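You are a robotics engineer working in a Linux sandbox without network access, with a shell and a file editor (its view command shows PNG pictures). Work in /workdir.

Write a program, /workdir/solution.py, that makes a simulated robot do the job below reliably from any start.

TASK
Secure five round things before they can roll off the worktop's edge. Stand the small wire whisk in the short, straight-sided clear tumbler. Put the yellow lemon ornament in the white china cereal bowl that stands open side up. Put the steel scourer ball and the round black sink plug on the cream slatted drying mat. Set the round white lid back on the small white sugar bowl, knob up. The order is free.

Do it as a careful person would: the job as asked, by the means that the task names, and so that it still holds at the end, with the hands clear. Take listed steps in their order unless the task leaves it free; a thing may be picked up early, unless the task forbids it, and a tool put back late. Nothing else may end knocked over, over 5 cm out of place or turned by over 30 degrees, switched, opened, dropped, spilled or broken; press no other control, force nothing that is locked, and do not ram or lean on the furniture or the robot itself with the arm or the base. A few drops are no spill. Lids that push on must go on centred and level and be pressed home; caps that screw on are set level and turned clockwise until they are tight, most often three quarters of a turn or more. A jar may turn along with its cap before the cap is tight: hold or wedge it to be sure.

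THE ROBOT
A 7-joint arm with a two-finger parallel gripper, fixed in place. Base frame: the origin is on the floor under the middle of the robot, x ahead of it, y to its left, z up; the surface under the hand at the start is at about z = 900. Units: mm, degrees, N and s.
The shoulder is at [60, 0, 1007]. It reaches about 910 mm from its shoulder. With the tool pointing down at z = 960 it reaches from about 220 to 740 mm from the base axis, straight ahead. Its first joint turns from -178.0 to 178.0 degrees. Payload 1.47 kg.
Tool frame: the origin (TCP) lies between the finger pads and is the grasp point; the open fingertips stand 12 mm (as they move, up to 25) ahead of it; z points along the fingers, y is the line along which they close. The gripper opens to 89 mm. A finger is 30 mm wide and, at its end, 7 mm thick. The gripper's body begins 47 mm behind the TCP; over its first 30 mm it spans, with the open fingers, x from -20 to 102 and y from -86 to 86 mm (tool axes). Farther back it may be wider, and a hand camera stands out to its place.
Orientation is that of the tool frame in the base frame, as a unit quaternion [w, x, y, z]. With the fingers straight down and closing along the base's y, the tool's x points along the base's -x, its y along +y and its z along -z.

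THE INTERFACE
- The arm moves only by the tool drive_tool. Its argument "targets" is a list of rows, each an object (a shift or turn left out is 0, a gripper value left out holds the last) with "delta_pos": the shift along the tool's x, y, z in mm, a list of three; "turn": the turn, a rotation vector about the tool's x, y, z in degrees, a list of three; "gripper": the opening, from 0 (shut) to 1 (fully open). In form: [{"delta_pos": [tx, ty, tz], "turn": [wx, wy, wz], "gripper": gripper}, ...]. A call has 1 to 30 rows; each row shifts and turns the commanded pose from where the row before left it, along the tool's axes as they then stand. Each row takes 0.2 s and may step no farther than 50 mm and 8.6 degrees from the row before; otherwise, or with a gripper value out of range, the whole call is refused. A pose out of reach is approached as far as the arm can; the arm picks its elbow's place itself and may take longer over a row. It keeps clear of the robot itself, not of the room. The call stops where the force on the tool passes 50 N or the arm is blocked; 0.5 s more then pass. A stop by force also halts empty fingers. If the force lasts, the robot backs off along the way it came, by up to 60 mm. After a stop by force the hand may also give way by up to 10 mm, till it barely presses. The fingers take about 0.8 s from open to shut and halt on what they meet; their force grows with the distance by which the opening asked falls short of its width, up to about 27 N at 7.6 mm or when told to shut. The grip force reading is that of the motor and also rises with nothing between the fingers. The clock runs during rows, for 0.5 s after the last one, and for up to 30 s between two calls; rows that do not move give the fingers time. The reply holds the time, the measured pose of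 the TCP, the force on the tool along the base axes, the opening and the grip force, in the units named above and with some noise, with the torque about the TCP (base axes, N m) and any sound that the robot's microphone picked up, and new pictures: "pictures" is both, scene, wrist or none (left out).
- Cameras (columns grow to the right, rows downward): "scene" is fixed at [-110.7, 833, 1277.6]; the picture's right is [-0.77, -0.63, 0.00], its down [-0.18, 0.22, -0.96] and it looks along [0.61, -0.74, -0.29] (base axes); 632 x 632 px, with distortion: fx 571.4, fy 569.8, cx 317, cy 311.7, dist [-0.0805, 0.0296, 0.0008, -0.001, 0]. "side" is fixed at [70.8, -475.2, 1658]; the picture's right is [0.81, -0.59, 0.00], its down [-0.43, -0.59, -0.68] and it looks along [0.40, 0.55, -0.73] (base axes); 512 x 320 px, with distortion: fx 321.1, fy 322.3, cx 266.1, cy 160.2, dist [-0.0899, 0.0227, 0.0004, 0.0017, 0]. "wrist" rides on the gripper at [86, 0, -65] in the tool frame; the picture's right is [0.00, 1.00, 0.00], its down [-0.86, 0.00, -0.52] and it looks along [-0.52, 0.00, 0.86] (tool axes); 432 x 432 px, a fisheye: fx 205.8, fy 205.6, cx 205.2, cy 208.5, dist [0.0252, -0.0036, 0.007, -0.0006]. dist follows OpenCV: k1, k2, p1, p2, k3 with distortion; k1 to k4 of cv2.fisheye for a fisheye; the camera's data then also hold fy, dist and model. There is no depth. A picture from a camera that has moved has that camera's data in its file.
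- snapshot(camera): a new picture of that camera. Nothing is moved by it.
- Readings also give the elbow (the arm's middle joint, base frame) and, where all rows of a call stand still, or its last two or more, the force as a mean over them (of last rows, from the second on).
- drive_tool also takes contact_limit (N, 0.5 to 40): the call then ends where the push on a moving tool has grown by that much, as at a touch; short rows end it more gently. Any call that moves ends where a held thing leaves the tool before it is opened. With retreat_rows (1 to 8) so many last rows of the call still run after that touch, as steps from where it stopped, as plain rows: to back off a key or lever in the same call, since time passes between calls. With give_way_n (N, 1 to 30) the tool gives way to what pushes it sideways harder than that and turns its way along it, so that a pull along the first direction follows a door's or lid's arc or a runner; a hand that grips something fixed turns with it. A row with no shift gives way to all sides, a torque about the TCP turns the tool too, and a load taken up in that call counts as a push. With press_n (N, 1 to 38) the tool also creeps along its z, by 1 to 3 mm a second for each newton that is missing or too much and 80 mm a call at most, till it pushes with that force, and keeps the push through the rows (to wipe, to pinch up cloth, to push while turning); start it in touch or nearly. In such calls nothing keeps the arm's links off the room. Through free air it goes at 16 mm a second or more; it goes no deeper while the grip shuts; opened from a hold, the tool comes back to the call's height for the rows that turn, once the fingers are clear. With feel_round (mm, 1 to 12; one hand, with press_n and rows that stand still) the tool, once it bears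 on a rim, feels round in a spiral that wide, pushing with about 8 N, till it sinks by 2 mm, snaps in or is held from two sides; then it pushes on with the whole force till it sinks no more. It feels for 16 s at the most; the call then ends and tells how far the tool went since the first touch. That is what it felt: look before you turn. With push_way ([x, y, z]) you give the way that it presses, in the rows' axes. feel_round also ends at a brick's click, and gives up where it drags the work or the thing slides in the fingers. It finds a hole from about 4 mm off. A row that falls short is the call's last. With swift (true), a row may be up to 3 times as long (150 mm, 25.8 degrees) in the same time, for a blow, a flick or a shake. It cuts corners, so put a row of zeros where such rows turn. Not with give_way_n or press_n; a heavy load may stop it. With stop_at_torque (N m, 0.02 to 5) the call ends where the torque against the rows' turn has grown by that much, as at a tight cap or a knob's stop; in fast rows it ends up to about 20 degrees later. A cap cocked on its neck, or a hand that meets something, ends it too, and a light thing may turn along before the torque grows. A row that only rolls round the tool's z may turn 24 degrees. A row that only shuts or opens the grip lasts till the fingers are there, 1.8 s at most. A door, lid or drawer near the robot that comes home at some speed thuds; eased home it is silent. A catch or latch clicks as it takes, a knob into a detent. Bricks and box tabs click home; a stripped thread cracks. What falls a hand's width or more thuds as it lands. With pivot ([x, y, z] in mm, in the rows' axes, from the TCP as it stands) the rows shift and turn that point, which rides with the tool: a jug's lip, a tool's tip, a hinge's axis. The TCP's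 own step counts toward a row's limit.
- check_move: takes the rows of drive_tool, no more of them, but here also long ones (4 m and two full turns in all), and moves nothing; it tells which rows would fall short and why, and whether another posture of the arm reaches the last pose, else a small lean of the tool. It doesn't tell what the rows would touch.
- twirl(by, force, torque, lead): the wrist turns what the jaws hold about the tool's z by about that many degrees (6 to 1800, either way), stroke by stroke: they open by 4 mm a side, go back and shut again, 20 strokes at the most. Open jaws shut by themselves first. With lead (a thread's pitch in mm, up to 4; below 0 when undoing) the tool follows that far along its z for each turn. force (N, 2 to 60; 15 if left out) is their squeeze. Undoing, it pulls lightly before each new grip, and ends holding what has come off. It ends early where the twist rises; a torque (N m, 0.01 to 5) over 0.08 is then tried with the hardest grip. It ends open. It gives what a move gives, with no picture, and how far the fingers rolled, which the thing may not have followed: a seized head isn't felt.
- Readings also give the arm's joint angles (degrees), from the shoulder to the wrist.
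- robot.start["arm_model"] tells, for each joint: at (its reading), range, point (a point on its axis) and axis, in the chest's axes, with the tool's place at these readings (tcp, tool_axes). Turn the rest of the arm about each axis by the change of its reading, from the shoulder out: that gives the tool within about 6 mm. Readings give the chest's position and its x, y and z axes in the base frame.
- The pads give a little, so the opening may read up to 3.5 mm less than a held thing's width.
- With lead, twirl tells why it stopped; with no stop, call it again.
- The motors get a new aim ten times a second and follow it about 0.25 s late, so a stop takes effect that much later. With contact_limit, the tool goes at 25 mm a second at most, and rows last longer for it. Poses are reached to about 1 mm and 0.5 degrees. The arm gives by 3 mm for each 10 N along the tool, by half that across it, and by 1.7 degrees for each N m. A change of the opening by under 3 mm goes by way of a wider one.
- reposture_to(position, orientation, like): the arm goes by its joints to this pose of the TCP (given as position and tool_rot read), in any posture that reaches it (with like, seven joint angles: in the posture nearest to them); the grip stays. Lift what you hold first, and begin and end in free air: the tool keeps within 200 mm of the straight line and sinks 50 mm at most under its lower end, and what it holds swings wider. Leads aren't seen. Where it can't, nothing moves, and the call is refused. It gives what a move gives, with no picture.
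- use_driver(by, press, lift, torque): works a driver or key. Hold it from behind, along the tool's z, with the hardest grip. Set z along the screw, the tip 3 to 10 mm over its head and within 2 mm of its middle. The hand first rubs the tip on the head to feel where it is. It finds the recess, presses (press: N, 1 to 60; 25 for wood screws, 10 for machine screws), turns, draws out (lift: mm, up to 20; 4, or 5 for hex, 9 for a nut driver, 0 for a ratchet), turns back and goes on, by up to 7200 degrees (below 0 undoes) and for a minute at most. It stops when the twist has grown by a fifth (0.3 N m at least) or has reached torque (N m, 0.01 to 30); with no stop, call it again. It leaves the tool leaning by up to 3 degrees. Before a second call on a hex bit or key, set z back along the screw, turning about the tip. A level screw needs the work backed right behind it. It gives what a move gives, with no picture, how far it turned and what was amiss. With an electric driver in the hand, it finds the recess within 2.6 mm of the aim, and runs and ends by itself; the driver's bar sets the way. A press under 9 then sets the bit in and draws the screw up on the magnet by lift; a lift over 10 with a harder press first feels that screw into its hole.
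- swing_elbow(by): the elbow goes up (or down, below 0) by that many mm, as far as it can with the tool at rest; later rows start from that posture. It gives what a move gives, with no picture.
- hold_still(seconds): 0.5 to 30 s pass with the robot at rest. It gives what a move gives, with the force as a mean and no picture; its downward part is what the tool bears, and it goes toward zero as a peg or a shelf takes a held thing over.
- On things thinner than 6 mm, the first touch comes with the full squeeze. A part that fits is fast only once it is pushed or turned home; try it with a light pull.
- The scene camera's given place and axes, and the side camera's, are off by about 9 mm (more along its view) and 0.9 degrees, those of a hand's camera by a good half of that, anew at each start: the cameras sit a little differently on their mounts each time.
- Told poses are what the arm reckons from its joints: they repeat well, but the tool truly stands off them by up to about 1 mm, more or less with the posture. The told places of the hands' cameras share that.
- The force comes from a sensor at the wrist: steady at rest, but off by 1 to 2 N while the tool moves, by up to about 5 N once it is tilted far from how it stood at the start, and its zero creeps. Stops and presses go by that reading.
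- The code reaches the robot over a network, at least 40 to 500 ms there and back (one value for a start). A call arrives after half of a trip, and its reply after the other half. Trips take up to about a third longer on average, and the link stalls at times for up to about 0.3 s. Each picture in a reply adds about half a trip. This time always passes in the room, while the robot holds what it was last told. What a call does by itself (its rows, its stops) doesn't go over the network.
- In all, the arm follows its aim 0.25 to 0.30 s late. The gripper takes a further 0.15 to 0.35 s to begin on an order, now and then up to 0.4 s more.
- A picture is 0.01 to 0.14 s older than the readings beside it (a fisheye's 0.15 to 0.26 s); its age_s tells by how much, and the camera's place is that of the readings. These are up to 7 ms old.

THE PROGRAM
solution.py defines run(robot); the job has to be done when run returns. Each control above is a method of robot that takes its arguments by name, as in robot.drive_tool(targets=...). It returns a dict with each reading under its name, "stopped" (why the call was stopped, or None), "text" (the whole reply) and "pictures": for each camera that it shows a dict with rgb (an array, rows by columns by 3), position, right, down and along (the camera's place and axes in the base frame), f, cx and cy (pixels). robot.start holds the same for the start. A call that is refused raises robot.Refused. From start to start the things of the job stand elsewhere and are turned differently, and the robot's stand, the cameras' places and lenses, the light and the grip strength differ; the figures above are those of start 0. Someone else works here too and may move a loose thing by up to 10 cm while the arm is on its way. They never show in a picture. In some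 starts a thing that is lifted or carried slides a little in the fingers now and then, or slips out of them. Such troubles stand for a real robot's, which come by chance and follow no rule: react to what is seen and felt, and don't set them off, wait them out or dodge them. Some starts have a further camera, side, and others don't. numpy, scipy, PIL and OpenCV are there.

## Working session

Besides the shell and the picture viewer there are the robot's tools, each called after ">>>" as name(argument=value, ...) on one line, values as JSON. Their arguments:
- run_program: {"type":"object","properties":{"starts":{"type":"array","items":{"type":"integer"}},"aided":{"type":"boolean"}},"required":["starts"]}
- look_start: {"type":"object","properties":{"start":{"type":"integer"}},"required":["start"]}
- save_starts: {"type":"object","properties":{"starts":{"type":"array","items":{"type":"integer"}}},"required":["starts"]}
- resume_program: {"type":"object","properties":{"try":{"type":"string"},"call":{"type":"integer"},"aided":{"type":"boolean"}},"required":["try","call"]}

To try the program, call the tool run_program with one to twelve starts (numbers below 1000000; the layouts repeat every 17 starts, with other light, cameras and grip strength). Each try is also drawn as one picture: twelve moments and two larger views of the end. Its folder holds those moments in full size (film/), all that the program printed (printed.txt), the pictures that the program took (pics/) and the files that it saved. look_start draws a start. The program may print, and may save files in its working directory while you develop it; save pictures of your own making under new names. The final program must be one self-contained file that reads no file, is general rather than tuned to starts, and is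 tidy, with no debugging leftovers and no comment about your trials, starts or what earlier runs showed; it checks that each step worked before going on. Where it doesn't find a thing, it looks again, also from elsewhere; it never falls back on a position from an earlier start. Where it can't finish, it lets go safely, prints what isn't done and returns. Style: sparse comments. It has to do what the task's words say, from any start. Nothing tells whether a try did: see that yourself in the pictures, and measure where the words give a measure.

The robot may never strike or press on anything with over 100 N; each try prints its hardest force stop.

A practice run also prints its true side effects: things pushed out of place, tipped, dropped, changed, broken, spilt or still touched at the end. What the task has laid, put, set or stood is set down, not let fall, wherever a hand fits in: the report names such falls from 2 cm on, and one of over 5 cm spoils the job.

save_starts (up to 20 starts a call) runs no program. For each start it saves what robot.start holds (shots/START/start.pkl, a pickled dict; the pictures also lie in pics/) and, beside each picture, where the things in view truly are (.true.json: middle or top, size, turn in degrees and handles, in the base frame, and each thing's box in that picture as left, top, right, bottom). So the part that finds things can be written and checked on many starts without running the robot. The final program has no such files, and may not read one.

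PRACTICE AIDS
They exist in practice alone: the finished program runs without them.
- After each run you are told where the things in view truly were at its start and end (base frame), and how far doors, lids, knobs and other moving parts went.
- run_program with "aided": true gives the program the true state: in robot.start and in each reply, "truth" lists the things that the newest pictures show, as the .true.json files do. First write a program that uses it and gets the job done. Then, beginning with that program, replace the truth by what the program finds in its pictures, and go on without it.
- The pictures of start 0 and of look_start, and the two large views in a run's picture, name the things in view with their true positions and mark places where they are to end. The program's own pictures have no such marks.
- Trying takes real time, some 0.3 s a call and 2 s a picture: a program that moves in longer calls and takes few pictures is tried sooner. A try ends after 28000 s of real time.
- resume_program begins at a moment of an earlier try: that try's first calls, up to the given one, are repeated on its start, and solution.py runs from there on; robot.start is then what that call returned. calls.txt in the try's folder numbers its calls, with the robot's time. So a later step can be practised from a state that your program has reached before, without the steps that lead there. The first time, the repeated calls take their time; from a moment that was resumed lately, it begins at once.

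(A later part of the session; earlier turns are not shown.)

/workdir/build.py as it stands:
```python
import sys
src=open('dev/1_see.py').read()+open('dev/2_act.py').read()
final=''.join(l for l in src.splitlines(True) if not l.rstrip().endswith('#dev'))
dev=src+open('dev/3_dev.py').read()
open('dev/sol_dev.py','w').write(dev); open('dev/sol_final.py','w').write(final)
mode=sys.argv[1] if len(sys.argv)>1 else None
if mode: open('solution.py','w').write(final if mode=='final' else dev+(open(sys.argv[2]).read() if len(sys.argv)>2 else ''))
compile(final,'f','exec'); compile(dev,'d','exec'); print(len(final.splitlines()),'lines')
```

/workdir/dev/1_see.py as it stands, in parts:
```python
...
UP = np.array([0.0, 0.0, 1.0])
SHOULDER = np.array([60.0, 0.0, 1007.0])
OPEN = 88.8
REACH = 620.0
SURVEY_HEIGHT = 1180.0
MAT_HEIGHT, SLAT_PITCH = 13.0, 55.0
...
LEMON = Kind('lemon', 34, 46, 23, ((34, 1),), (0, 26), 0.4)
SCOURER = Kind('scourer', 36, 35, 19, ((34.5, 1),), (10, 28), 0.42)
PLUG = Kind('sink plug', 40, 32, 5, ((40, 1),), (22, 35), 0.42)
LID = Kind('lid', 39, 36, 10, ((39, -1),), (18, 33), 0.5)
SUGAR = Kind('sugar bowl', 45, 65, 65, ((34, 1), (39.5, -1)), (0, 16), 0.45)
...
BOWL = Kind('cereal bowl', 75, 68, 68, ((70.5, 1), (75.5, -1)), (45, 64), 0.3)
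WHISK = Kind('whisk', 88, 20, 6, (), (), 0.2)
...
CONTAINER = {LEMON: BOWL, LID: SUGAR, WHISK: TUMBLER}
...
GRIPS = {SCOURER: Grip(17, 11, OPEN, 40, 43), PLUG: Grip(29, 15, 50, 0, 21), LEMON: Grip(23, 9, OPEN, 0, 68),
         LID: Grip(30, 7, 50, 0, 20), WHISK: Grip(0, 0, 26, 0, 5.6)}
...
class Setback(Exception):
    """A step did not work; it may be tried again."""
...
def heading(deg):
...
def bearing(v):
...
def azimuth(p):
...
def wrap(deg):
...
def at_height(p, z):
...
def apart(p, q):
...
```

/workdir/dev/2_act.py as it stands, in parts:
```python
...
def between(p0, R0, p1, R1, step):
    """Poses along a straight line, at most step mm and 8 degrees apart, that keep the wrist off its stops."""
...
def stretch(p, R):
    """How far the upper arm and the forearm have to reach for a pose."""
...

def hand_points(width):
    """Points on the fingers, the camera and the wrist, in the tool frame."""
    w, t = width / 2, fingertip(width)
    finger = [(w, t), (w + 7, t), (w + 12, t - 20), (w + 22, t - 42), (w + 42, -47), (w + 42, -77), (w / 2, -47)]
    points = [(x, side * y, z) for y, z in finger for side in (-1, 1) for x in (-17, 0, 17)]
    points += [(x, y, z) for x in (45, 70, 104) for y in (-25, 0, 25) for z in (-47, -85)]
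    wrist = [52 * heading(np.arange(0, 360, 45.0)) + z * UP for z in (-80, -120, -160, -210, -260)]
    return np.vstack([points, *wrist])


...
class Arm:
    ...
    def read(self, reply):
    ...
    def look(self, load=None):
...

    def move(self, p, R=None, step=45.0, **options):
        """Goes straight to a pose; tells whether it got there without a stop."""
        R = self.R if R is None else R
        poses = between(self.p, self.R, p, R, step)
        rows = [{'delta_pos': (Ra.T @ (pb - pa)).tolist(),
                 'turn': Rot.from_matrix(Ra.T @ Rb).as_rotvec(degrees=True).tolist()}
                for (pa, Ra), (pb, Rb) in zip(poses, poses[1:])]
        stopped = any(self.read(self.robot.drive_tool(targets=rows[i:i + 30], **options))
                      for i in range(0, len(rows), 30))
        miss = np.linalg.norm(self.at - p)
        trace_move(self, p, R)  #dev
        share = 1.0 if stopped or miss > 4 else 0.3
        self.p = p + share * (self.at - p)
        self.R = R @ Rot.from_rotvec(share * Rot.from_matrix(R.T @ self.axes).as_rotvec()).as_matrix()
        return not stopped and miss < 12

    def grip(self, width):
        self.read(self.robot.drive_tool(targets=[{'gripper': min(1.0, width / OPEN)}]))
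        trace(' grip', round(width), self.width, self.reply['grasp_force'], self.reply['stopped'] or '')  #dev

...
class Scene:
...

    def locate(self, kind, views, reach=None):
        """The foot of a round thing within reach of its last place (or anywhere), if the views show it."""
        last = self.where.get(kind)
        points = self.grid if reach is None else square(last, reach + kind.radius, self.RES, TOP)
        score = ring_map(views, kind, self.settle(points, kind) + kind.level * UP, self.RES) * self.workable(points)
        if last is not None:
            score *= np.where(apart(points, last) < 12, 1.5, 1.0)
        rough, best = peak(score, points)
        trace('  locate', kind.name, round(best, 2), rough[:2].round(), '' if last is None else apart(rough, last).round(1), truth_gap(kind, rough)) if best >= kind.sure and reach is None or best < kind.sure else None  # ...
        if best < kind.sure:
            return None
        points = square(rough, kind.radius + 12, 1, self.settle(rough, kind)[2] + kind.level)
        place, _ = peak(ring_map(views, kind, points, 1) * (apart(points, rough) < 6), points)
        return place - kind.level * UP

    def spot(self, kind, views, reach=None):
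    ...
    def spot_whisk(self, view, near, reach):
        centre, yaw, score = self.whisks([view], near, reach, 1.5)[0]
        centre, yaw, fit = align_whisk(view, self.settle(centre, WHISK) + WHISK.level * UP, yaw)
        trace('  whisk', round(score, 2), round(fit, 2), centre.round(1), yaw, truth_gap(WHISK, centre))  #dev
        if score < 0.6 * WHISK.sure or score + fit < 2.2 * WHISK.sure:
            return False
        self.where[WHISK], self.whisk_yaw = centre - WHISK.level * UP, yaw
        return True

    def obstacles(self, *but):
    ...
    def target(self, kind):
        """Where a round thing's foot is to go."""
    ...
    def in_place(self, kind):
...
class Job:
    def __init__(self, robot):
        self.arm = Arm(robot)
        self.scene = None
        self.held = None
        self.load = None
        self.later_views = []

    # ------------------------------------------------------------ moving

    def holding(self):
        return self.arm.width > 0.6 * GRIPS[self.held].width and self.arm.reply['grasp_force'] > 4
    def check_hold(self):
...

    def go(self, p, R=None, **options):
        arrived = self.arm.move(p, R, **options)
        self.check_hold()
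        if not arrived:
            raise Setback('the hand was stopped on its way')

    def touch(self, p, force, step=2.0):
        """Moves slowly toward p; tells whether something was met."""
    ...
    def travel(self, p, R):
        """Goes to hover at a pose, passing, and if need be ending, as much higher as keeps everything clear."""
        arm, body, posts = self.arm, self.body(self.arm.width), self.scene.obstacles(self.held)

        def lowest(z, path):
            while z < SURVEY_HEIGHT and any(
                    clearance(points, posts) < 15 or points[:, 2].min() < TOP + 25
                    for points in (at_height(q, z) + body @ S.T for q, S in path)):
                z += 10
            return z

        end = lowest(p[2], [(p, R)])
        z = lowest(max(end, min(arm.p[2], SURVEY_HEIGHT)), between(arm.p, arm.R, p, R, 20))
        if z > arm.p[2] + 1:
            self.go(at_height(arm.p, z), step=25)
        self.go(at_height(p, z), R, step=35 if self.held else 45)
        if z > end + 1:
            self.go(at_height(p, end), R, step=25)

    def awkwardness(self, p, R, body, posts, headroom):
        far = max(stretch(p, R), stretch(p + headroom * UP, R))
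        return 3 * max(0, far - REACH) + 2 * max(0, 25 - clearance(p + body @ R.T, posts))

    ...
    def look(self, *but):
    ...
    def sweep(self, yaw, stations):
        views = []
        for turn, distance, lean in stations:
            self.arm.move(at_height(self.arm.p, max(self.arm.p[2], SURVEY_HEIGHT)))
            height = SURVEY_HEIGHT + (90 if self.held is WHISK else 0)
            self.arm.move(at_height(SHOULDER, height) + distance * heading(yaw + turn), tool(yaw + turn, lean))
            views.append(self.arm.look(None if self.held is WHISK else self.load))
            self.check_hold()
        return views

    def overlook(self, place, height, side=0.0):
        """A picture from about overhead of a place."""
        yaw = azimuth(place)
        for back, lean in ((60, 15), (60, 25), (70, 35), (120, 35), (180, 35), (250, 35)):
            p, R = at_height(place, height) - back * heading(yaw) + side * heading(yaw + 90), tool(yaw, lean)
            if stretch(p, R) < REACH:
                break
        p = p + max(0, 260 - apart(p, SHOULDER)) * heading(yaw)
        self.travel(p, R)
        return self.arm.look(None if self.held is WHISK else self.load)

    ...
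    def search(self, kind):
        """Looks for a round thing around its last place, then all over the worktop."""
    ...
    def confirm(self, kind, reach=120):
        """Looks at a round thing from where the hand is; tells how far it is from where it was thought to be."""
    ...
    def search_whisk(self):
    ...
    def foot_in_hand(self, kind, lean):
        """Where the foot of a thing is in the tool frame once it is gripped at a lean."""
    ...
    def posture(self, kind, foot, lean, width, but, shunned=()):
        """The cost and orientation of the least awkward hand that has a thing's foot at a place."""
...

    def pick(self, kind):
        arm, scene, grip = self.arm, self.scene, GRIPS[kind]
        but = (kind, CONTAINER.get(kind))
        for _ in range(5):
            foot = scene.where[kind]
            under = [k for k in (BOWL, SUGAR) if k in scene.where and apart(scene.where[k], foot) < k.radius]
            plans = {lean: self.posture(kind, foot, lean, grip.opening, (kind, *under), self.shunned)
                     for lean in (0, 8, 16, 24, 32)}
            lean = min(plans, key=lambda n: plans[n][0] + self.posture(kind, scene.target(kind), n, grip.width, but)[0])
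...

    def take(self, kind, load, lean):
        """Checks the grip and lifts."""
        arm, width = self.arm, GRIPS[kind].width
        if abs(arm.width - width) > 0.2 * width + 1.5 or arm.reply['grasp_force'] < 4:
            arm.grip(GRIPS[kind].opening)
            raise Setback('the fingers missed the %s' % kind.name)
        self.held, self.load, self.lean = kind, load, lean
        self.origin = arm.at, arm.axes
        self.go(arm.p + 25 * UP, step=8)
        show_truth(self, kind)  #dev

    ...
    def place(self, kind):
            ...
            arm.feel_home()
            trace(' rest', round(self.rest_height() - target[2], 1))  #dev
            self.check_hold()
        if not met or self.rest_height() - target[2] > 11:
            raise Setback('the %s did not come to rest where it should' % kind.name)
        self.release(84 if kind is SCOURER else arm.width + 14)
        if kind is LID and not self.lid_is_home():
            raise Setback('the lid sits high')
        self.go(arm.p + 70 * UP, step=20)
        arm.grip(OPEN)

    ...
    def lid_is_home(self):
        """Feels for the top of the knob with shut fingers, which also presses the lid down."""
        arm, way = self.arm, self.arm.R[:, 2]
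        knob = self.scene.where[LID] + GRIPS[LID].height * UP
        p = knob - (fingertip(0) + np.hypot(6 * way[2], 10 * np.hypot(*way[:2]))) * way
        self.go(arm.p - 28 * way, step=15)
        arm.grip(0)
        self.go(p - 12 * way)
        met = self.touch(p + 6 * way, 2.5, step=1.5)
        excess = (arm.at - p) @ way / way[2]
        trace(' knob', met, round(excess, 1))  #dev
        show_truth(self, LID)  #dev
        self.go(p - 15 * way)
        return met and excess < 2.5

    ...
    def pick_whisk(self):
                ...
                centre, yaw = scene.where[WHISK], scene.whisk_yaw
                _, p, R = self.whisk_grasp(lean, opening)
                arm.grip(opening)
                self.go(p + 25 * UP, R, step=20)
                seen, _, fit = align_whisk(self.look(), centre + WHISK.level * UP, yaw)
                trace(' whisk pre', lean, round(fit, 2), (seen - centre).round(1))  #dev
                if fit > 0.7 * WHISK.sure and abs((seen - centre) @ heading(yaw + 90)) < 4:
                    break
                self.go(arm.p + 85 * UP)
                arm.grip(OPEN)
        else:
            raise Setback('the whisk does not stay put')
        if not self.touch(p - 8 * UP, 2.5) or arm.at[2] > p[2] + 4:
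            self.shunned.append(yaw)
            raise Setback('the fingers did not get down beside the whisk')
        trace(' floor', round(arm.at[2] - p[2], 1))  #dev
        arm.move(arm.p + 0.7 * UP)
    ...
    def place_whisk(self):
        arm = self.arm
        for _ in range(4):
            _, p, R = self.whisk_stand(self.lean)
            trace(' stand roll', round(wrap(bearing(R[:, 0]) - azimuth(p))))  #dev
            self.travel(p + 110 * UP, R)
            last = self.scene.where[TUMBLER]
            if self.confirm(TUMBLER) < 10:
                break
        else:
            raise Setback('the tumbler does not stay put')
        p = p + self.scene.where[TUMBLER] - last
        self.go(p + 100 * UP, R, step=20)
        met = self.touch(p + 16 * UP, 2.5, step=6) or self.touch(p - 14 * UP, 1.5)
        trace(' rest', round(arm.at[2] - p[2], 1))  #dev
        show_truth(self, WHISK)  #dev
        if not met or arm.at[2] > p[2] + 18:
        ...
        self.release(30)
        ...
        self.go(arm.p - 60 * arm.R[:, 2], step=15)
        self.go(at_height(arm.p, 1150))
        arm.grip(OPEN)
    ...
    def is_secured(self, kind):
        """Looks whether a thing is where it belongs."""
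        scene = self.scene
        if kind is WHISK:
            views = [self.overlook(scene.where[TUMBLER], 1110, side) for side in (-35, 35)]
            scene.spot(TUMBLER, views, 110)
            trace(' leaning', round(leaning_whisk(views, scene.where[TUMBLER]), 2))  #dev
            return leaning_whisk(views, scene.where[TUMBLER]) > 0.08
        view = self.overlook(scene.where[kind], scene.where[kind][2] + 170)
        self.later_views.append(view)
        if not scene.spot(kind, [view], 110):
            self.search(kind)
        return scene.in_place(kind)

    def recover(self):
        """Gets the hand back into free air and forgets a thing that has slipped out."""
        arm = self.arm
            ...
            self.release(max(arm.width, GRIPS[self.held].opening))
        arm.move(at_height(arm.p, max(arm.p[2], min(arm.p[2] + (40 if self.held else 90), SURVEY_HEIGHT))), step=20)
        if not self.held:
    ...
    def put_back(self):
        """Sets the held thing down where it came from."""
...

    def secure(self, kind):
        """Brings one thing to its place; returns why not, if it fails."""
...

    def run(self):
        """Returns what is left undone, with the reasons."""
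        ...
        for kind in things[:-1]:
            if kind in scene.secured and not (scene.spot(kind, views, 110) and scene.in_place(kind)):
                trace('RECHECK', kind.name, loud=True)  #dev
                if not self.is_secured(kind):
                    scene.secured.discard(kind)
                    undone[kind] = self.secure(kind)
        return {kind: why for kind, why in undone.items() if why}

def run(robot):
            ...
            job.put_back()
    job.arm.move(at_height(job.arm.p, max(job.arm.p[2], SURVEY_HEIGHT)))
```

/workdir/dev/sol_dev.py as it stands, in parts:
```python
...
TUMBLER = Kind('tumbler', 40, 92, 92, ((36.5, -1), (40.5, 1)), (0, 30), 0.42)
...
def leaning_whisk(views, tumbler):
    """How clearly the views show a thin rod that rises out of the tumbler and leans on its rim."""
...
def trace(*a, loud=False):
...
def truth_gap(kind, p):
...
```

View /workdir/v/a.png

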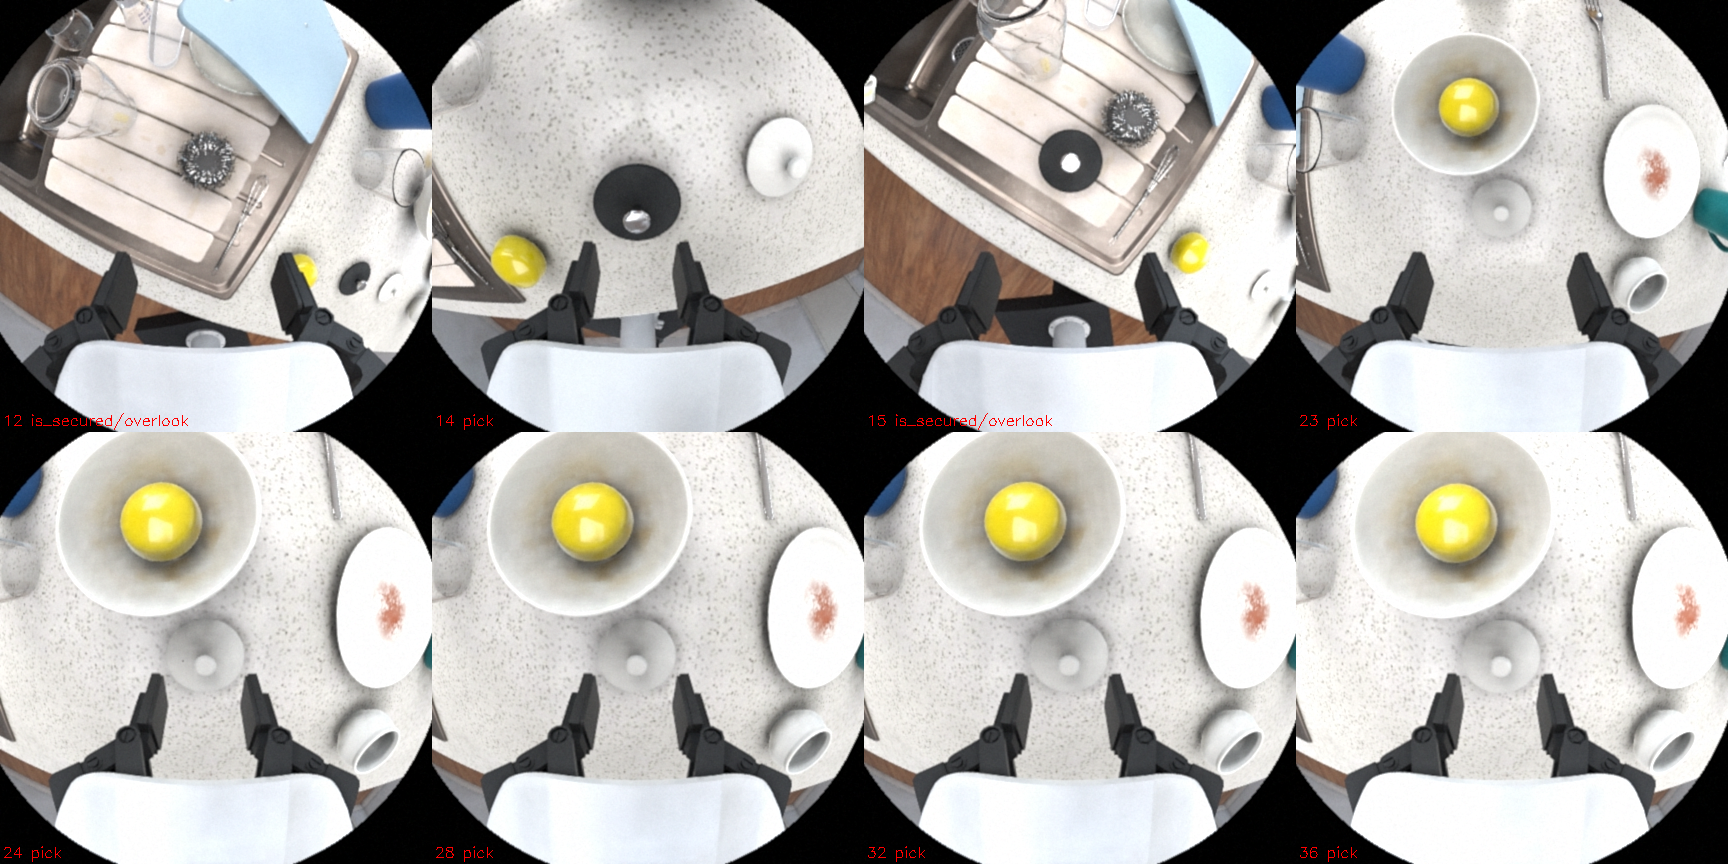

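```bash
cd /workdir && python - <<'E'
import re
p='dev/1_see.py'; s=open(p).read()
s=s.replace("REACH = 620.0\n","EASY_REACH, FULL_REACH = 620.0, 642.0\n")
open(p,'w').write(s)
p='dev/2_act.py'; s=open(p).read()
def rep(a,b,n=1):
    global s
    assert s.count(a)>=1,a
    assert n is None or s.count(a)==n,(a,s.count(a))
    s=s.replace(a,b)
rep("far - REACH","far - EASY_REACH")
rep("stretch(p, R) < REACH","stretch(p, R) < EASY_REACH")
rep('''def hand_points(width):''','''def pulled_in(p, R):
    """The place p, drawn toward the shoulder if the arm would not reach it."""
    while stretch(p, R) > FULL_REACH and apart(p, SHOULDER) > 300:
        p = p - 3 * heading(azimuth(p))
    return p


def hand_points(width):''')
rep('''        poses = between(self.p, self.R, p, R, step)
''','''        poses = between(self.p, self.R, p, R, step)
        poses[1:-1] = [(pulled_in(q, S), S) for q, S in poses[1:-1]]
''')
rep('''    def grip(self, width):''','''    def rise_to(self, z, step=25.0):
        return z < self.p[2] + 1 or self.move(pulled_in(at_height(self.p, z), self.R), step=step)

    def grip(self, width):''')
rep('''    def go(self, p, R=None, **options):
        arrived = self.arm.move(p, R, **options)
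        self.check_hold()
        if not arrived:
            raise Setback('the hand was stopped on its way')
''','''    def expect(self, arrived):
        self.check_hold()
        if not arrived:
            raise Setback('the hand was stopped on its way')

    def go(self, p, R=None, **options):
        self.expect(self.arm.move(p, R, **options))

    def rise(self, by, step=25.0):
        self.expect(self.arm.rise_to(self.arm.p[2] + by, step))
''')
rep('''for points in (at_height(q, z) + body @ S.T for q, S in path)):''','''for points in (pulled_in(at_height(q, z), S) + body @ S.T for q, S in path)):''')
rep('''        if z > arm.p[2] + 1:
            self.go(at_height(arm.p, z), step=25)
        self.go(at_height(p, z), R, step=35 if self.held else 45)
        if z > end + 1:
            self.go(at_height(p, end), R, step=25)
''','''        self.rise(z - arm.p[2])
        self.go(pulled_in(at_height(p, z), R), R, step=35 if self.held else 42)
        if z > end + 1:
            self.go(pulled_in(at_height(p, end), R), R, step=25)
''')
rep("def move(self, p, R=None, step=45.0,","def move(self, p, R=None, step=42.0,")
rep("self.arm.move(at_height(self.arm.p, max(self.arm.p[2], SURVEY_HEIGHT)))\n            height","self.arm.rise_to(SURVEY_HEIGHT)\n            height")
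rep("job.arm.move(at_height(job.arm.p, max(job.arm.p[2], SURVEY_HEIGHT)))","job.arm.rise_to(SURVEY_HEIGHT)")
rep("self.go(arm.p + 25 * UP, step=8)","self.rise(25, step=8)")
rep("self.go(arm.p + 70 * UP, step=20)","self.rise(70)")
rep("self.go(arm.p + 85 * UP)","self.rise(85)")
rep("self.go(at_height(arm.p, 1150))","self.rise(1150 - arm.p[2])")
rep("arm.move(at_height(arm.p, max(arm.p[2], min(arm.p[2] + (40 if self.held else 90), SURVEY_HEIGHT))), step=20)","arm.rise_to(min(arm.p[2] + (40 if self.held else 90), SURVEY_HEIGHT))")
# weak acceptance
rep("def locate(self, kind, views, reach=None):","def locate(self, kind, views, reach=None, strict=1.0):")
rep("        if best < kind.sure:\n","        if best < strict * kind.sure:\n")
a=s.index("    def pick(self, kind):"); b=s.index("    def take(self")
s=s[:a]+'''    def line_up(self, kind):
        """Brings the open fingers just over a round thing; returns the hand's lean."""
        scene, grip = self.scene, GRIPS[kind]
        but, doubted = (kind, CONTAINER.get(kind)), np.zeros(3)
        for _ in range(5):
            foot = scene.where[kind]
            under = [k for k in (BOWL, SUGAR) if k in scene.where and apart(scene.where[k], foot) < k.radius]
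            plans = {lean: self.posture(kind, foot, lean, grip.opening, (kind, *under), self.shunned)
                     for lean in (0, 8, 16, 24, 32)}
            lean = min(plans, key=lambda n: plans[n][0] + self.posture(kind, scene.target(kind), n, grip.width, but)[0])
            R, hold = plans[lean][1], self.foot_in_hand(kind, lean)
            trace(' plan', lean, round(wrap(bearing(R[:, 0]) - azimuth(foot))), round(plans[lean][0]))  #dev
            self.travel(foot - R @ hold + 120 * UP, R)
            if self.confirm(kind) > 10:
                continue
            foot = scene.where[kind]
            self.arm.grip(grip.opening)
            self.go(foot - R @ hold + 55 * UP, R, step=20)
            # down here the hand shades the thing: a faint match will do, and two looks from above outvote none
            close = scene.locate(kind, [self.look(kind)], 120, strict=0.6)
            trace('  close', None if close is None else (close.round(1), truth_gap(kind, close)))  #dev
            if close is not None and apart(close, foot) < (14 if kind is SCOURER else 6):
                if kind in (PLUG, LID):
                    scene.where[kind] = (foot + close) / 2
                return lean
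            if apart(doubted, foot) < 5:
                return lean
            doubted = foot
            self.rise(65)
            self.arm.grip(OPEN)
        raise Setback('the %s does not stay put' % kind.name)

    def pick(self, kind):
        arm, grip, lean = self.arm, GRIPS[kind], self.line_up(kind)
        foot, R = self.scene.where[kind], arm.R
        p = foot - R @ self.foot_in_hand(kind, lean)
        self.go(p + 40 * UP)
        if self.touch(p, 5, step=6) and arm.at[2] > p[2] + 3:
            self.shunned.append(bearing(R[:, 0]))
            raise Setback('the fingers met something on the way to the %s' % kind.name)
        arm.grip(grip.squeeze)
        self.hold = (arm.axes.T @ (foot - arm.at)) * [1, 0, 1]
        rim = kind.radius * heading(np.arange(0, 360, 30.0))
        shape = np.vstack([rim, rim + (kind.height if grip.opening == OPEN else 12) * UP])
        self.take(kind, self.hold + shape @ R, lean)

'''+s[b:]
rep('''        self.held = None
        self.load = None
        self.later_views = []
''','''        self.later_views = []
        self.shunned = []
        # the held thing; its foot (the whisk's middle) and outline in the tool frame; how and where it was gripped
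        self.held = self.hold = self.load = self.lean = self.origin = None
''')
rep('''        if not scene.spot(kind, [view], 110):
            self.search(kind)
        return scene.in_place(kind)
''','''        if not scene.spot(kind, [view], 110):
            self.search(kind)
        if kind is LEMON and not scene.in_place(kind):
            scene.spot(BOWL, [view], 110)
        return scene.in_place(kind)
''')
a=s.index("    def secure(self, kind):"); b=s.index("    def run(self):")
s=s[:a]+'''    def carry_over(self, kind):
        for needed in (CONTAINER.get(kind), kind):
            if needed is WHISK and needed not in self.scene.where:
                self.search_whisk()
            elif needed and needed not in self.scene.where:
                self.search(needed)
        pick, place = (self.pick_whisk, self.place_whisk) if kind is WHISK else (self.pick, self.place)
        if not self.held:
            pick(kind)
        place(kind)

    def secure(self, kind, placed=False):
        """Brings one thing to its place, unless it is seen there; returns why not, if it fails."""
        scene, self.shunned = self.scene, []
        why = 'no free spot on the mat was found'
        for _ in range(7 if scene.spots or kind in CONTAINER else 0):
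            trace('==', kind.name, self.arm.reply['time_s'])  #dev
            try:
                if not placed:
                    scene.secured.discard(kind)
                    self.carry_over(kind)
                    placed = True
                placed = self.is_secured(kind)
                if placed:
                    scene.secured.add(kind)
                    return None
                raise Setback('the %s did not stay in its place' % kind.name)
            except Setback as setback:
                why = str(setback)
                trace('SETBACK', why, loud=True)  #dev
                self.recover()
            except Missing as missing:
                why = str(missing)
                break
        if self.held:
            self.put_back()
        return why

'''+s[b:]
rep('''            if kind in scene.secured and not (scene.spot(kind, views, 110) and scene.in_place(kind)):
                trace('RECHECK', kind.name, loud=True)  #dev
                if not self.is_secured(kind):
                    scene.secured.discard(kind)
                    undone[kind] = self.secure(kind)
''','''            if not undone[kind] and not (scene.spot(kind, views, 110) and scene.in_place(kind)):
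                trace('RECHECK', kind.name, loud=True)  #dev
                undone[kind] = self.secure(kind, placed=True)
''')
rep('''        pick, place = (self.pick_whisk, self.place_whisk) if kind is WHISK else (self.pick, self.place)
        if not self.held:
            pick(kind)
        place(kind)
''','''        if kind is WHISK:
            if not self.held:
                self.pick_whisk()
            self.place_whisk()
        else:
            if not self.held:
                self.pick(kind)
            self.place(kind)
''')
rep("return met and excess < 2.5","return met and excess < 3")
open(p,'w').write(s)
E
python build.py dev
```

```text
1169 lines
```

```bash
cd /workdir && python - <<'E'
p='dev/2_act.py'; s=open(p).read()
def rep(a,b,n=1):
    global s
    assert s.count(a)==n,(a,s.count(a))
    s=s.replace(a,b)
rep("                    scene.secured.discard(kind)\n                    self.carry_over","                    self.carry_over")
rep('''        self.where[WHISK], self.whisk_yaw = centre - WHISK.level * UP, yaw
''','''        self.where[WHISK], self.whisk_yaw = centre - WHISK.level * UP, yaw
        self.secured.discard(WHISK)
''')
rep('''            views = [self.overlook(scene.where[TUMBLER], 1110, side) for side in (-35, 35)]
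            scene.spot(TUMBLER, views, 110)
            trace(' leaning', round(leaning_whisk(views, scene.where[TUMBLER]), 2))  #dev
            return leaning_whisk(views, scene.where[TUMBLER]) > 0.08
''','''            for height, side in ((1110, 35), (1140, 80)):
                views = [self.overlook(scene.where[TUMBLER], height, y) for y in (-side, side)]
                scene.spot(TUMBLER, views, 110)
                trace(' leaning', round(leaning_whisk(views, scene.where[TUMBLER]), 2))  #dev
                if leaning_whisk(views, scene.where[TUMBLER]) > 0.08:
                    return True
            return False
''')
open(p,'w').write(s)
E
python build.py dev
cat > st.sh <<'E'
#!/bin/bash
# short log digest
for d in "$@"; do echo "### $d"; grep -E "^(==|SETBACK|SEARCH|RECHECK|cpu| rest| knob| leaning| floor| feel| whisk pre|  whisk|  candidate|  BYSTANDER|  SOUND| stand|calibrated)|locate .*[0-9] off" $d/log.txt | grep -v "locate.*\]  off" | cut -c1-110 | tr '\n' '|' | sed 's/|==/\n==/g'; echo; done
E
chmod +x st.sh
```

```text
1172 lines
```

>>> run_program(starts=[18,20,21,22], aided=true)

```text
start 18: the program ran to its end; ended at 302 s after 163 calls; force stops 0; side effects: none; picture: runs/009_start18/film.png
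truly, at the start (base frame, mm): mini whisk middle [297.0, 520.0, 908.0], turned -42.0 degrees; tumbler middle [667.0, 308.0, 946.0], turned 150.0 degrees; lemon ornament middle [281.0, 341.0, 923.0], turned -64.0 degrees; dirty bowl top [688.0, 514.0, 908.0], turned -56.0 degrees; steel scourer middle [386.0, 231.0, 917.0], turned -54.0 degrees; drying mat top [275.0, 700.0, 914.0], turned -45.0 degrees; sink plug middle [510.0, 328.0, 916.0], turned 13.0 degrees; sugar bowl lid middle [473.0, 135.0, 918.0], turned -85.0 degrees; sugar bowl middle [672.0, 37.0, 932.0], turned 163.0 degrees; mat slat middle [147.0, 605.0, 907.0], turned to 1.6 degrees (shut 0.0, open 178.0); mat slat middle [185.0, 644.0, 907.0], turned to 1.6 degrees (shut 0.0, open 178.0); tulip glass middle [193.0, 732.0, 980.0], turned -45.0 degrees
truly, at the end (base frame, mm): mini whisk middle [684.0, 326.0, 982.0], turned 141.0 degrees; tumbler middle [667.0, 308.0, 946.0], turned 150.0 degrees; lemon ornament middle [688.0, 515.0, 931.0], turned -82.0 degrees; dirty bowl top [688.0, 514.0, 908.0], turned -56.0 degrees; steel scourer middle [288.0, 632.0, 931.0]; drying mat top [275.0, 700.0, 914.0], turned -45.0 degrees; sink plug middle [228.0, 564.0, 928.0], turned 50.0 degrees; sugar bowl lid middle [677.0, 38.0, 976.0], turned -97.0 degrees; sugar bowl middle [677.0, 38.0, 932.0], turned 163.0 degrees; chopping board middle [425.0, 730.0, 977.0], turned -45.0 degrees; tulip glass middle [193.0, 732.0, 980.0], turned -45.0 degrees; bottle cap middle [604.0, 641.0, 1096.0], turned -45.0 degrees; bowl middle [390.0, 764.0, 949.0], turned -45.0 degrees; mat slat middle [224.0, 683.0, 908.0], turned to 0.0 degrees (shut 0.0, open 178.0); mat slat middle [185.0, 644.0, 907.0], turned to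 1.6 degrees (shut 0.0, open 178.0); stone drying mat middle [263.0, 722.0, 908.0], turned -45.0 degrees
truly, parts that move: mat slat turns from 0 (shut) to 178 (open) degrees: 1.6 at the start, 1.6 to 1.6 on the way, 1.6 at the end; mat slat turns from 0 (shut) to 178 (open) degrees: 1.6 at the start, 1.6 to 1.6 on the way, 1.6 at the end; mat slat turns from 0 (shut) to 178 (open) degrees: 0.1 at the start, 0 to 0.1 on the way, 0 at the end; mat slat turns from 0 (shut) to 178 (open) degrees: 1.6 at the start, 1.6 to 1.6 on the way, 1.6 at the end; pull spout slides from 0 (shut) to 5 (open) mm: -0 at the start, -0 to -0 on the way, -0 at the end; mat slat turns from 0 (shut) to 178 (open) degrees: -0.1 at the start, -0.1 to -0 on the way, -0 at the end
SETBACK the lid slipped out

start 20: the program ran to its end; ended at 292 s after 158 calls; force stops 0; side effects: none; picture: runs/009_start20/film.png
truly, at the start (base frame, mm): mini whisk middle [484.0, -191.0, 908.0], turned -132.0 degrees; tumbler middle [506.0, -435.0, 946.0], turned -36.0 degrees; lemon ornament middle [380.0, -264.0, 923.0], turned -172.0 degrees; dirty bowl top [400.0, -598.0, 908.0], turned 47.0 degrees; steel scourer middle [203.0, -315.0, 917.0], turned -168.0 degrees; drying mat top [665.0, -170.0, 914.0], turned -135.0 degrees; sink plug middle [295.0, -394.0, 916.0], turned -114.0 degrees; sugar bowl lid middle [207.0, -508.0, 918.0], turned 3.0 degrees; sugar bowl middle [50.0, -653.0, 932.0], turned -28.0 degrees
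truly, at the end (base frame, mm): mini whisk middle [530.0, -431.0, 982.0], turned 100.0 degrees; tumbler middle [506.0, -435.0, 946.0], turned -36.0 degrees; lemon ornament middle [402.0, -598.0, 931.0], turned 167.0 degrees; dirty bowl top [400.0, -598.0, 908.0], turned 47.0 degrees; steel scourer middle [594.0, -178.0, 931.0]; drying mat top [665.0, -170.0, 914.0], turned -135.0 degrees; sink plug middle [555.0, -100.0, 928.0], turned -97.0 degrees; sugar bowl lid middle [50.0, -653.0, 976.0], turned -14.0 degrees; sugar bowl middle [50.0, -653.0, 932.0], turned -28.0 degrees; chopping board middle [695.0, -319.0, 977.0], turned -135.0 degrees; bottle cap middle [605.0, -498.0, 1096.0], turned -135.0 degrees; bowl middle [728.0, -284.0, 949.0], turned -135.0 degrees; tulip glass middle [697.0, -87.0, 980.0], turned -135.0 degrees; mat slat middle [725.0, -196.0, 908.0], turned to -0.0 degrees (shut 0.0, open 178.0); stone drying mat middle [686.0, -157.0, 908.0], turned -135.0 degrees; drink bottle middle [605.0, -498.0, 1002.0], turned -135.0 degrees
truly, parts that move: mat slat turns from 0 (shut) to 178 (open) degrees: 1.6 at the start, 1.6 to 1.6 on the way, 1.6 at the end; mat slat turns from 0 (shut) to 178 (open) degrees: 1.6 at the start, 1.6 to 1.6 on the way, 1.6 at the end; mat slat turns from 0 (shut) to 178 (open) degrees: 0.1 at the start, 0 to 0.1 on the way, 0 at the end; mat slat turns from 0 (shut) to 178 (open) degrees: -0.1 at the start, -0.1 to -0 on the way, -0 at the end; pull spout slides from 0 (shut) to 5 (open) mm: -0 at the start, -0 to -0 on the way, -0 at the end; mat slat turns from 0 (shut) to 178 (open) degrees: -0.1 at the start, -0.1 to 1.6 on the way, -0 at the end; mat slat turns from 0 (shut) to 178 (open) degrees: -0 at the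 start, -0 to -0 on the way, -0 at the end

start 21: the program ran to its end; ended at 472 s after 232 calls; force stops 0; side effects: none; picture: runs/009_start21/film.png
truly, at the start (base frame, mm): mini whisk middle [262.0, 555.0, 908.0], turned -42.0 degrees; tumbler middle [457.0, 592.0, 946.0], turned -142.0 degrees; lemon ornament middle [306.0, 416.0, 923.0], turned 135.0 degrees; dirty bowl top [668.0, 472.0, 908.0], turned -173.0 degrees; steel scourer middle [363.0, 297.0, 917.0], turned -36.0 degrees; drying mat top [240.0, 735.0, 914.0], turned -45.0 degrees; sink plug middle [523.0, 137.0, 916.0], turned -24.0 degrees; sugar bowl lid middle [736.0, 62.0, 918.0], turned 133.0 degrees; sugar bowl middle [519.0, 341.0, 932.0], turned 124.0 degrees
truly, at the end (base frame, mm): mini whisk middle [469.0, 615.0, 982.0], turned 154.0 degrees; tumbler middle [457.0, 592.0, 946.0], turned -142.0 degrees; lemon ornament middle [668.0, 473.0, 931.0], turned 114.0 degrees; dirty bowl top [668.0, 472.0, 908.0], turned -173.0 degrees; steel scourer middle [253.0, 671.0, 931.0]; drying mat top [240.0, 735.0, 914.0], turned -45.0 degrees; sink plug middle [175.0, 628.0, 928.0], turned 18.0 degrees; sugar bowl lid middle [519.0, 342.0, 976.0], turned -166.0 degrees; sugar bowl middle [519.0, 341.0, 932.0], turned 124.0 degrees; bottle cap middle [569.0, 676.0, 1096.0], turned -45.0 degrees; chopping board middle [390.0, 765.0, 977.0], turned -45.0 degrees; drink bottle middle [569.0, 676.0, 1002.0], turned -45.0 degrees; bowl middle [355.0, 799.0, 949.0], turned -45.0 degrees; tulip glass middle [158.0, 767.0, 980.0], turned -45.0 degrees; mat slat middle [189.0, 718.0, 908.0], turned to 0.0 degrees (shut 0.0, open 178.0); mat slat middle [150.0,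 679.0, 907.0], turned to 1.6 degrees (shut 0.0, open 178.0)
truly, parts that move: mat slat turns from 0 (shut) to 178 (open) degrees: 1.6 at the start, 0 to 1.6 on the way, 0 at the end; mat slat turns from 0 (shut) to 178 (open) degrees: 1.6 at the start, 1.6 to 1.6 on the way, 1.6 at the end; mat slat turns from 0 (shut) to 178 (open) degrees: 1.6 at the start, 1.6 to 1.6 on the way, 1.6 at the end; mat slat turns from 0 (shut) to 178 (open) degrees: 0.1 at the start, 0 to 0.1 on the way, 0 at the end; pull spout slides from 0 (shut) to 5 (open) mm: -0 at the start, -0 to -0 on the way, -0 at the end; mat slat turns from 0 (shut) to 178 (open) degrees: -0.1 at the start, -0.1 to -0 on the way, -0 at the end; cutlery drawer slides from 0 (shut) to 420 (open) mm: 0 at the start, 0 to 0 on the way, 0 at the end; spray bottle trigger turns from 0 (shut) to 20 (open) degrees: -0 at the start, -0 to -0 on the way, -0 at the end
SETBACK the fingers missed the sink plug
SETBACK the lid slipped out

start 22: the program ran to its end; ended at 376 s after 198 calls; force stops 0; side effects: none; picture: runs/009_start22/film.png
truly, at the start (base frame, mm): mini whisk middle [477.0, 307.0, 908.0], turned -87.0 degrees; tumbler middle [587.0, 184.0, 946.0], turned -76.0 degrees; lemon ornament middle [450.0, 157.0, 923.0], turned -27.0 degrees; dirty bowl top [770.0, -37.0, 908.0], turned 78.0 degrees; steel scourer middle [493.0, -27.0, 917.0], turned 169.0 degrees; drying mat top [590.0, 450.0, 914.0], turned -90.0 degrees; sink plug middle [388.0, -115.0, 916.0], turned 79.0 degrees; sugar bowl lid middle [378.0, -323.0, 918.0], turned 8.0 degrees; sugar bowl middle [507.0, -157.0, 932.0], turned -170.0 degrees; mat slat middle [432.0, 474.0, 907.0], turned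 to 1.6 degrees (shut 0.0, open 178.0)
truly, at the end (base frame, mm): mini whisk middle [477.0, 307.0, 908.0], turned -87.0 degrees; tumbler middle [587.0, 184.0, 946.0], turned -76.0 degrees; lemon ornament middle [769.0, -38.0, 931.0], turned -51.0 degrees; dirty bowl top [770.0, -37.0, 908.0], turned 78.0 degrees; steel scourer middle [542.0, 391.0, 931.0]; drying mat top [590.0, 450.0, 914.0], turned -90.0 degrees; sink plug middle [463.0, 420.0, 928.0], turned 142.0 degrees; sugar bowl lid middle [507.0, -157.0, 976.0], turned 34.0 degrees; sugar bowl middle [507.0, -157.0, 932.0], turned -170.0 degrees; bottle cap middle [780.0, 176.0, 1096.0], turned -90.0 degrees; drink bottle middle [780.0, 176.0, 1002.0], turned -90.0 degrees; chopping board middle [717.0, 365.0, 977.0], turned -90.0 degrees; bowl middle [716.0, 414.0, 949.0], turned -90.0 degrees; pull spout middle [930.0, -20.0, 1119.0], slid to -0.0 (shut 0.0, open 5.0); cereal bowl middle [770.0, -37.0, 934.0], turned 78.0 degrees; mat slat middle [651.0, 474.0, 908.0], turned to -0.0 degrees (shut 0.0, open 178.0)
truly, parts that move: mat slat turns from 0 (shut) to 178 (open) degrees: 1.6 at the start, -0.1 to 1.6 on the way, -0 at the end; mat slat turns from 0 (shut) to 178 (open) degrees: 1.6 at the start, 1.6 to 1.6 on the way, 1.6 at the end; mat slat turns from 0 (shut) to 178 (open) degrees: 1.6 at the start, 1.6 to 1.6 on the way, 1.6 at the end; mat slat turns from 0 (shut) to 178 (open) degrees: 0.1 at the start, 0 to 0.1 on the way, 0 at the end; pull spout slides from 0 (shut) to 5 (open) mm: -0 at the start, -0 to -0 on the way, -0 at the end; spray bottle trigger turns from 0 (shut) to 20 (open) degrees: -0 at the start, -0 to -0 on the way, -0 at the end; mat slat turns from 0 (shut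) to 178 (open) degrees: -0.1 at the start, -0.1 to -0 on the way, -0 at the end
SETBACK the scourer slipped out
SETBACK the fingers did not get down beside the whisk
SETBACK the hand was stopped on its way
SETBACK the hand was stopped on its way
SETBACK the hand was stopped on its way
SETBACK the fingers did not get down beside the whisk
SETBACK the hand was stopped on its way
SETBACK the fingers did not get down beside the whisk
Not done: the whisk is not secured, as the fingers did not get down beside the whisk.
```

```bash
cd /workdir; ./st.sh runs/009_start{18,20,21,22}
```

```text
### runs/009_start18
calibrated [-0.2 -2.4 -1.7  0.1  0.2 -0.3] 1006 0.25
== scourer 26.5| rest 2.9
== sink plug 79.7| rest -0.2
== lemon 110.7| rest -0.0
== lid 144.5|SETBACK the lid slipped out
== lid 170.0|  locate lid 0.5 [595.  30.] 1.0 off [0.4 0.6]| rest 6.5| feel stopped in row 3: it sank and bears again, or is held from two sides; the commanded pose is now the meas| rest -0.2| knob True 1.1
== whisk 210.4|SEARCH whisk None|  candidate 0.16 [297. 520. 906.] off [-0.   0.4]|  whisk 0.26 0.32 [296.6 519.1 906. ] 48.00000000000307 off [-0.4 -0.9]|  whisk 0.25 0.32 [297.2 519.9 906. ] 48.00000000000154 off [ 0.2 -0.1]| whisk pre 35 0.27 [0.7 1.1 6. ]| floor 0.9| stand roll -151| rest 1.1| leaning 0.13|cpu 48.968559529|
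### runs/009_start20
calibrated [ 0.9 -5.4 -6.3 -0.1  0.4  0.1] 1635 0.0
== scourer 30.5| rest 1.3
== sink plug 101.4| rest -0.7
== lemon 132.9| rest -0.0
== lid 169.4| rest 0.1| knob True 2.2
== whisk 205.6|SEARCH whisk None|  candidate 0.23 [ 482. -188.  906.] off [-1.8  2.9]|  whisk 0.35 0.42 [ 484.3 -190.7  906. ] -42.00000000000154 off [0.3 0.3]|  whisk 0.35 0.42 [ 484.3 -189.9  906. ] -42.00000000000154 off [0.3 1.1]| whisk pre 35 0.4 [ 0.6 -1.1  6. ]| floor 1.3| stand roll -122| rest 1.5| leaning 0.12|cpu 50.305385021|
### runs/009_start21
calibrated [ 2.7 -0.9 -7.5 -0.3 -0.3 -0. ] 887 0.25|  locate cereal bowl 0.74 [669. 473.] 0.4 off [0.7 0.7]|  locate tumbler 0.77 [457. 592.] 0.2 off [0.1 0. ]|  locate lid 1.22 [736.  63.] 0.3 off [0.2 0.8]|  locate lemon 1.14 [306. 417.] 0.3 off [0.1 1.5]|  locate sink plug 1.01 [524. 138.] 0.5 off [0.8 1.3]|  locate scourer 0.75 [362. 297.] 0.4 off [-0.6 -0.3]
== scourer 79.3| rest 3.4
== sink plug 143.7|SETBACK the fingers missed the sink plug
== sink plug 164.6| rest 0.9
== lemon 202.8| rest 0.3
== lid 238.9|SEARCH sugar bowl|SETBACK the lid slipped out
== lid 330.0| rest -0.0| knob True 0.2
== whisk 374.9|SEARCH whisk None|  candidate 0.1 [260. 554. 906.] off [-1.8 -0.6]|  whisk 0.23 0.27 [262.1 556.6 906. ] 47.00000000000154 off [0.1 1.6]|  whisk 0.22 0.29 [261.5 555.3 906. ] 48.00000000000307 off [-0.5  0.3]| whisk pre 25 0.29 [0.5 0.6 6. ]| floor 1.6| stand roll -165| rest 5.7| leaning 0.12|cpu 91.366005987|
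### runs/009_start22
calibrated [ 4.1  5.7 17.   0.1 -0.   0.2] 1420 2.25
== scourer 27.7|SETBACK the scourer slipped out
== scourer 70.6| rest 1.7
== sink plug 108.0| rest 1.2
== lemon 142.6| rest 4.3
== lid 176.7| rest 0.3| knob True 0.3
== whisk 216.8|SEARCH whisk None|  candidate 0.2 [ 782. -538.  906.] off [ 305. -845.]|  whisk 0.22 0.24 [ 774.4 -534.4  906. ] 339.0 off [ 297.4 -841.4]|  whisk 0.2 0.24 [ 773.5 -534.6  906. ] 339.0 off [ 296.5 -841.6]| whisk pre 45 0.24 [ 1.  -0.7  6. ]|SETBACK the fingers did not get down beside the whisk
== whisk 258.7|  whisk 0.21 0.24 [ 773.4 -534.8  906. ] 339.0 off [ 296.4 -841.8]|SETBACK the hand was stopped on its way
== whisk 272.1|  whisk 0.22 0.24 [ 773.3 -534.3  906. ] 338.0 off [ 296.3 -841.3]|SETBACK the hand was stopped on its way
== whisk 285.1|  whisk 0.21 0.25 [ 773.7 -534.6  906. ] 339.0 off [ 296.7 -841.6]|SETBACK the hand was stopped on its way
== whisk 299.3|  whisk 0.2 0.23 [ 773.4 -534.6  906. ] 339.0 off [ 296.4 -841.6]|SEARCH whisk [ 773.72 -534.58  900.  ]|  whisk 0.23 0.25 [ 774.1 -534.7  906. ] 339.0 off [ 297.1 -841.7]|  whisk 0.22 0.24 [ 773.4 -535.   906. ] 339.0 off [ 296.4 -842. ]| whisk pre 45 0.28 [0.  0.1 6. ]|SETBACK the fingers did not get down beside the whisk
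== whisk 327.5|  whisk 0.21 0.24 [ 772.7 -534.5  906. ] 339.0 off [ 295.7 -841.5]|SETBACK the hand was stopped on its way
== whisk 342.3|  whisk 0.2 0.24 [ 773.4 -535.   906. ] 338.0 off [ 296.4 -842. ]| whisk pre 45 0.23 [0.4 0.1 6. ]|SETBACK the fingers did not get down beside the whisk|cpu 72.248870106|
```

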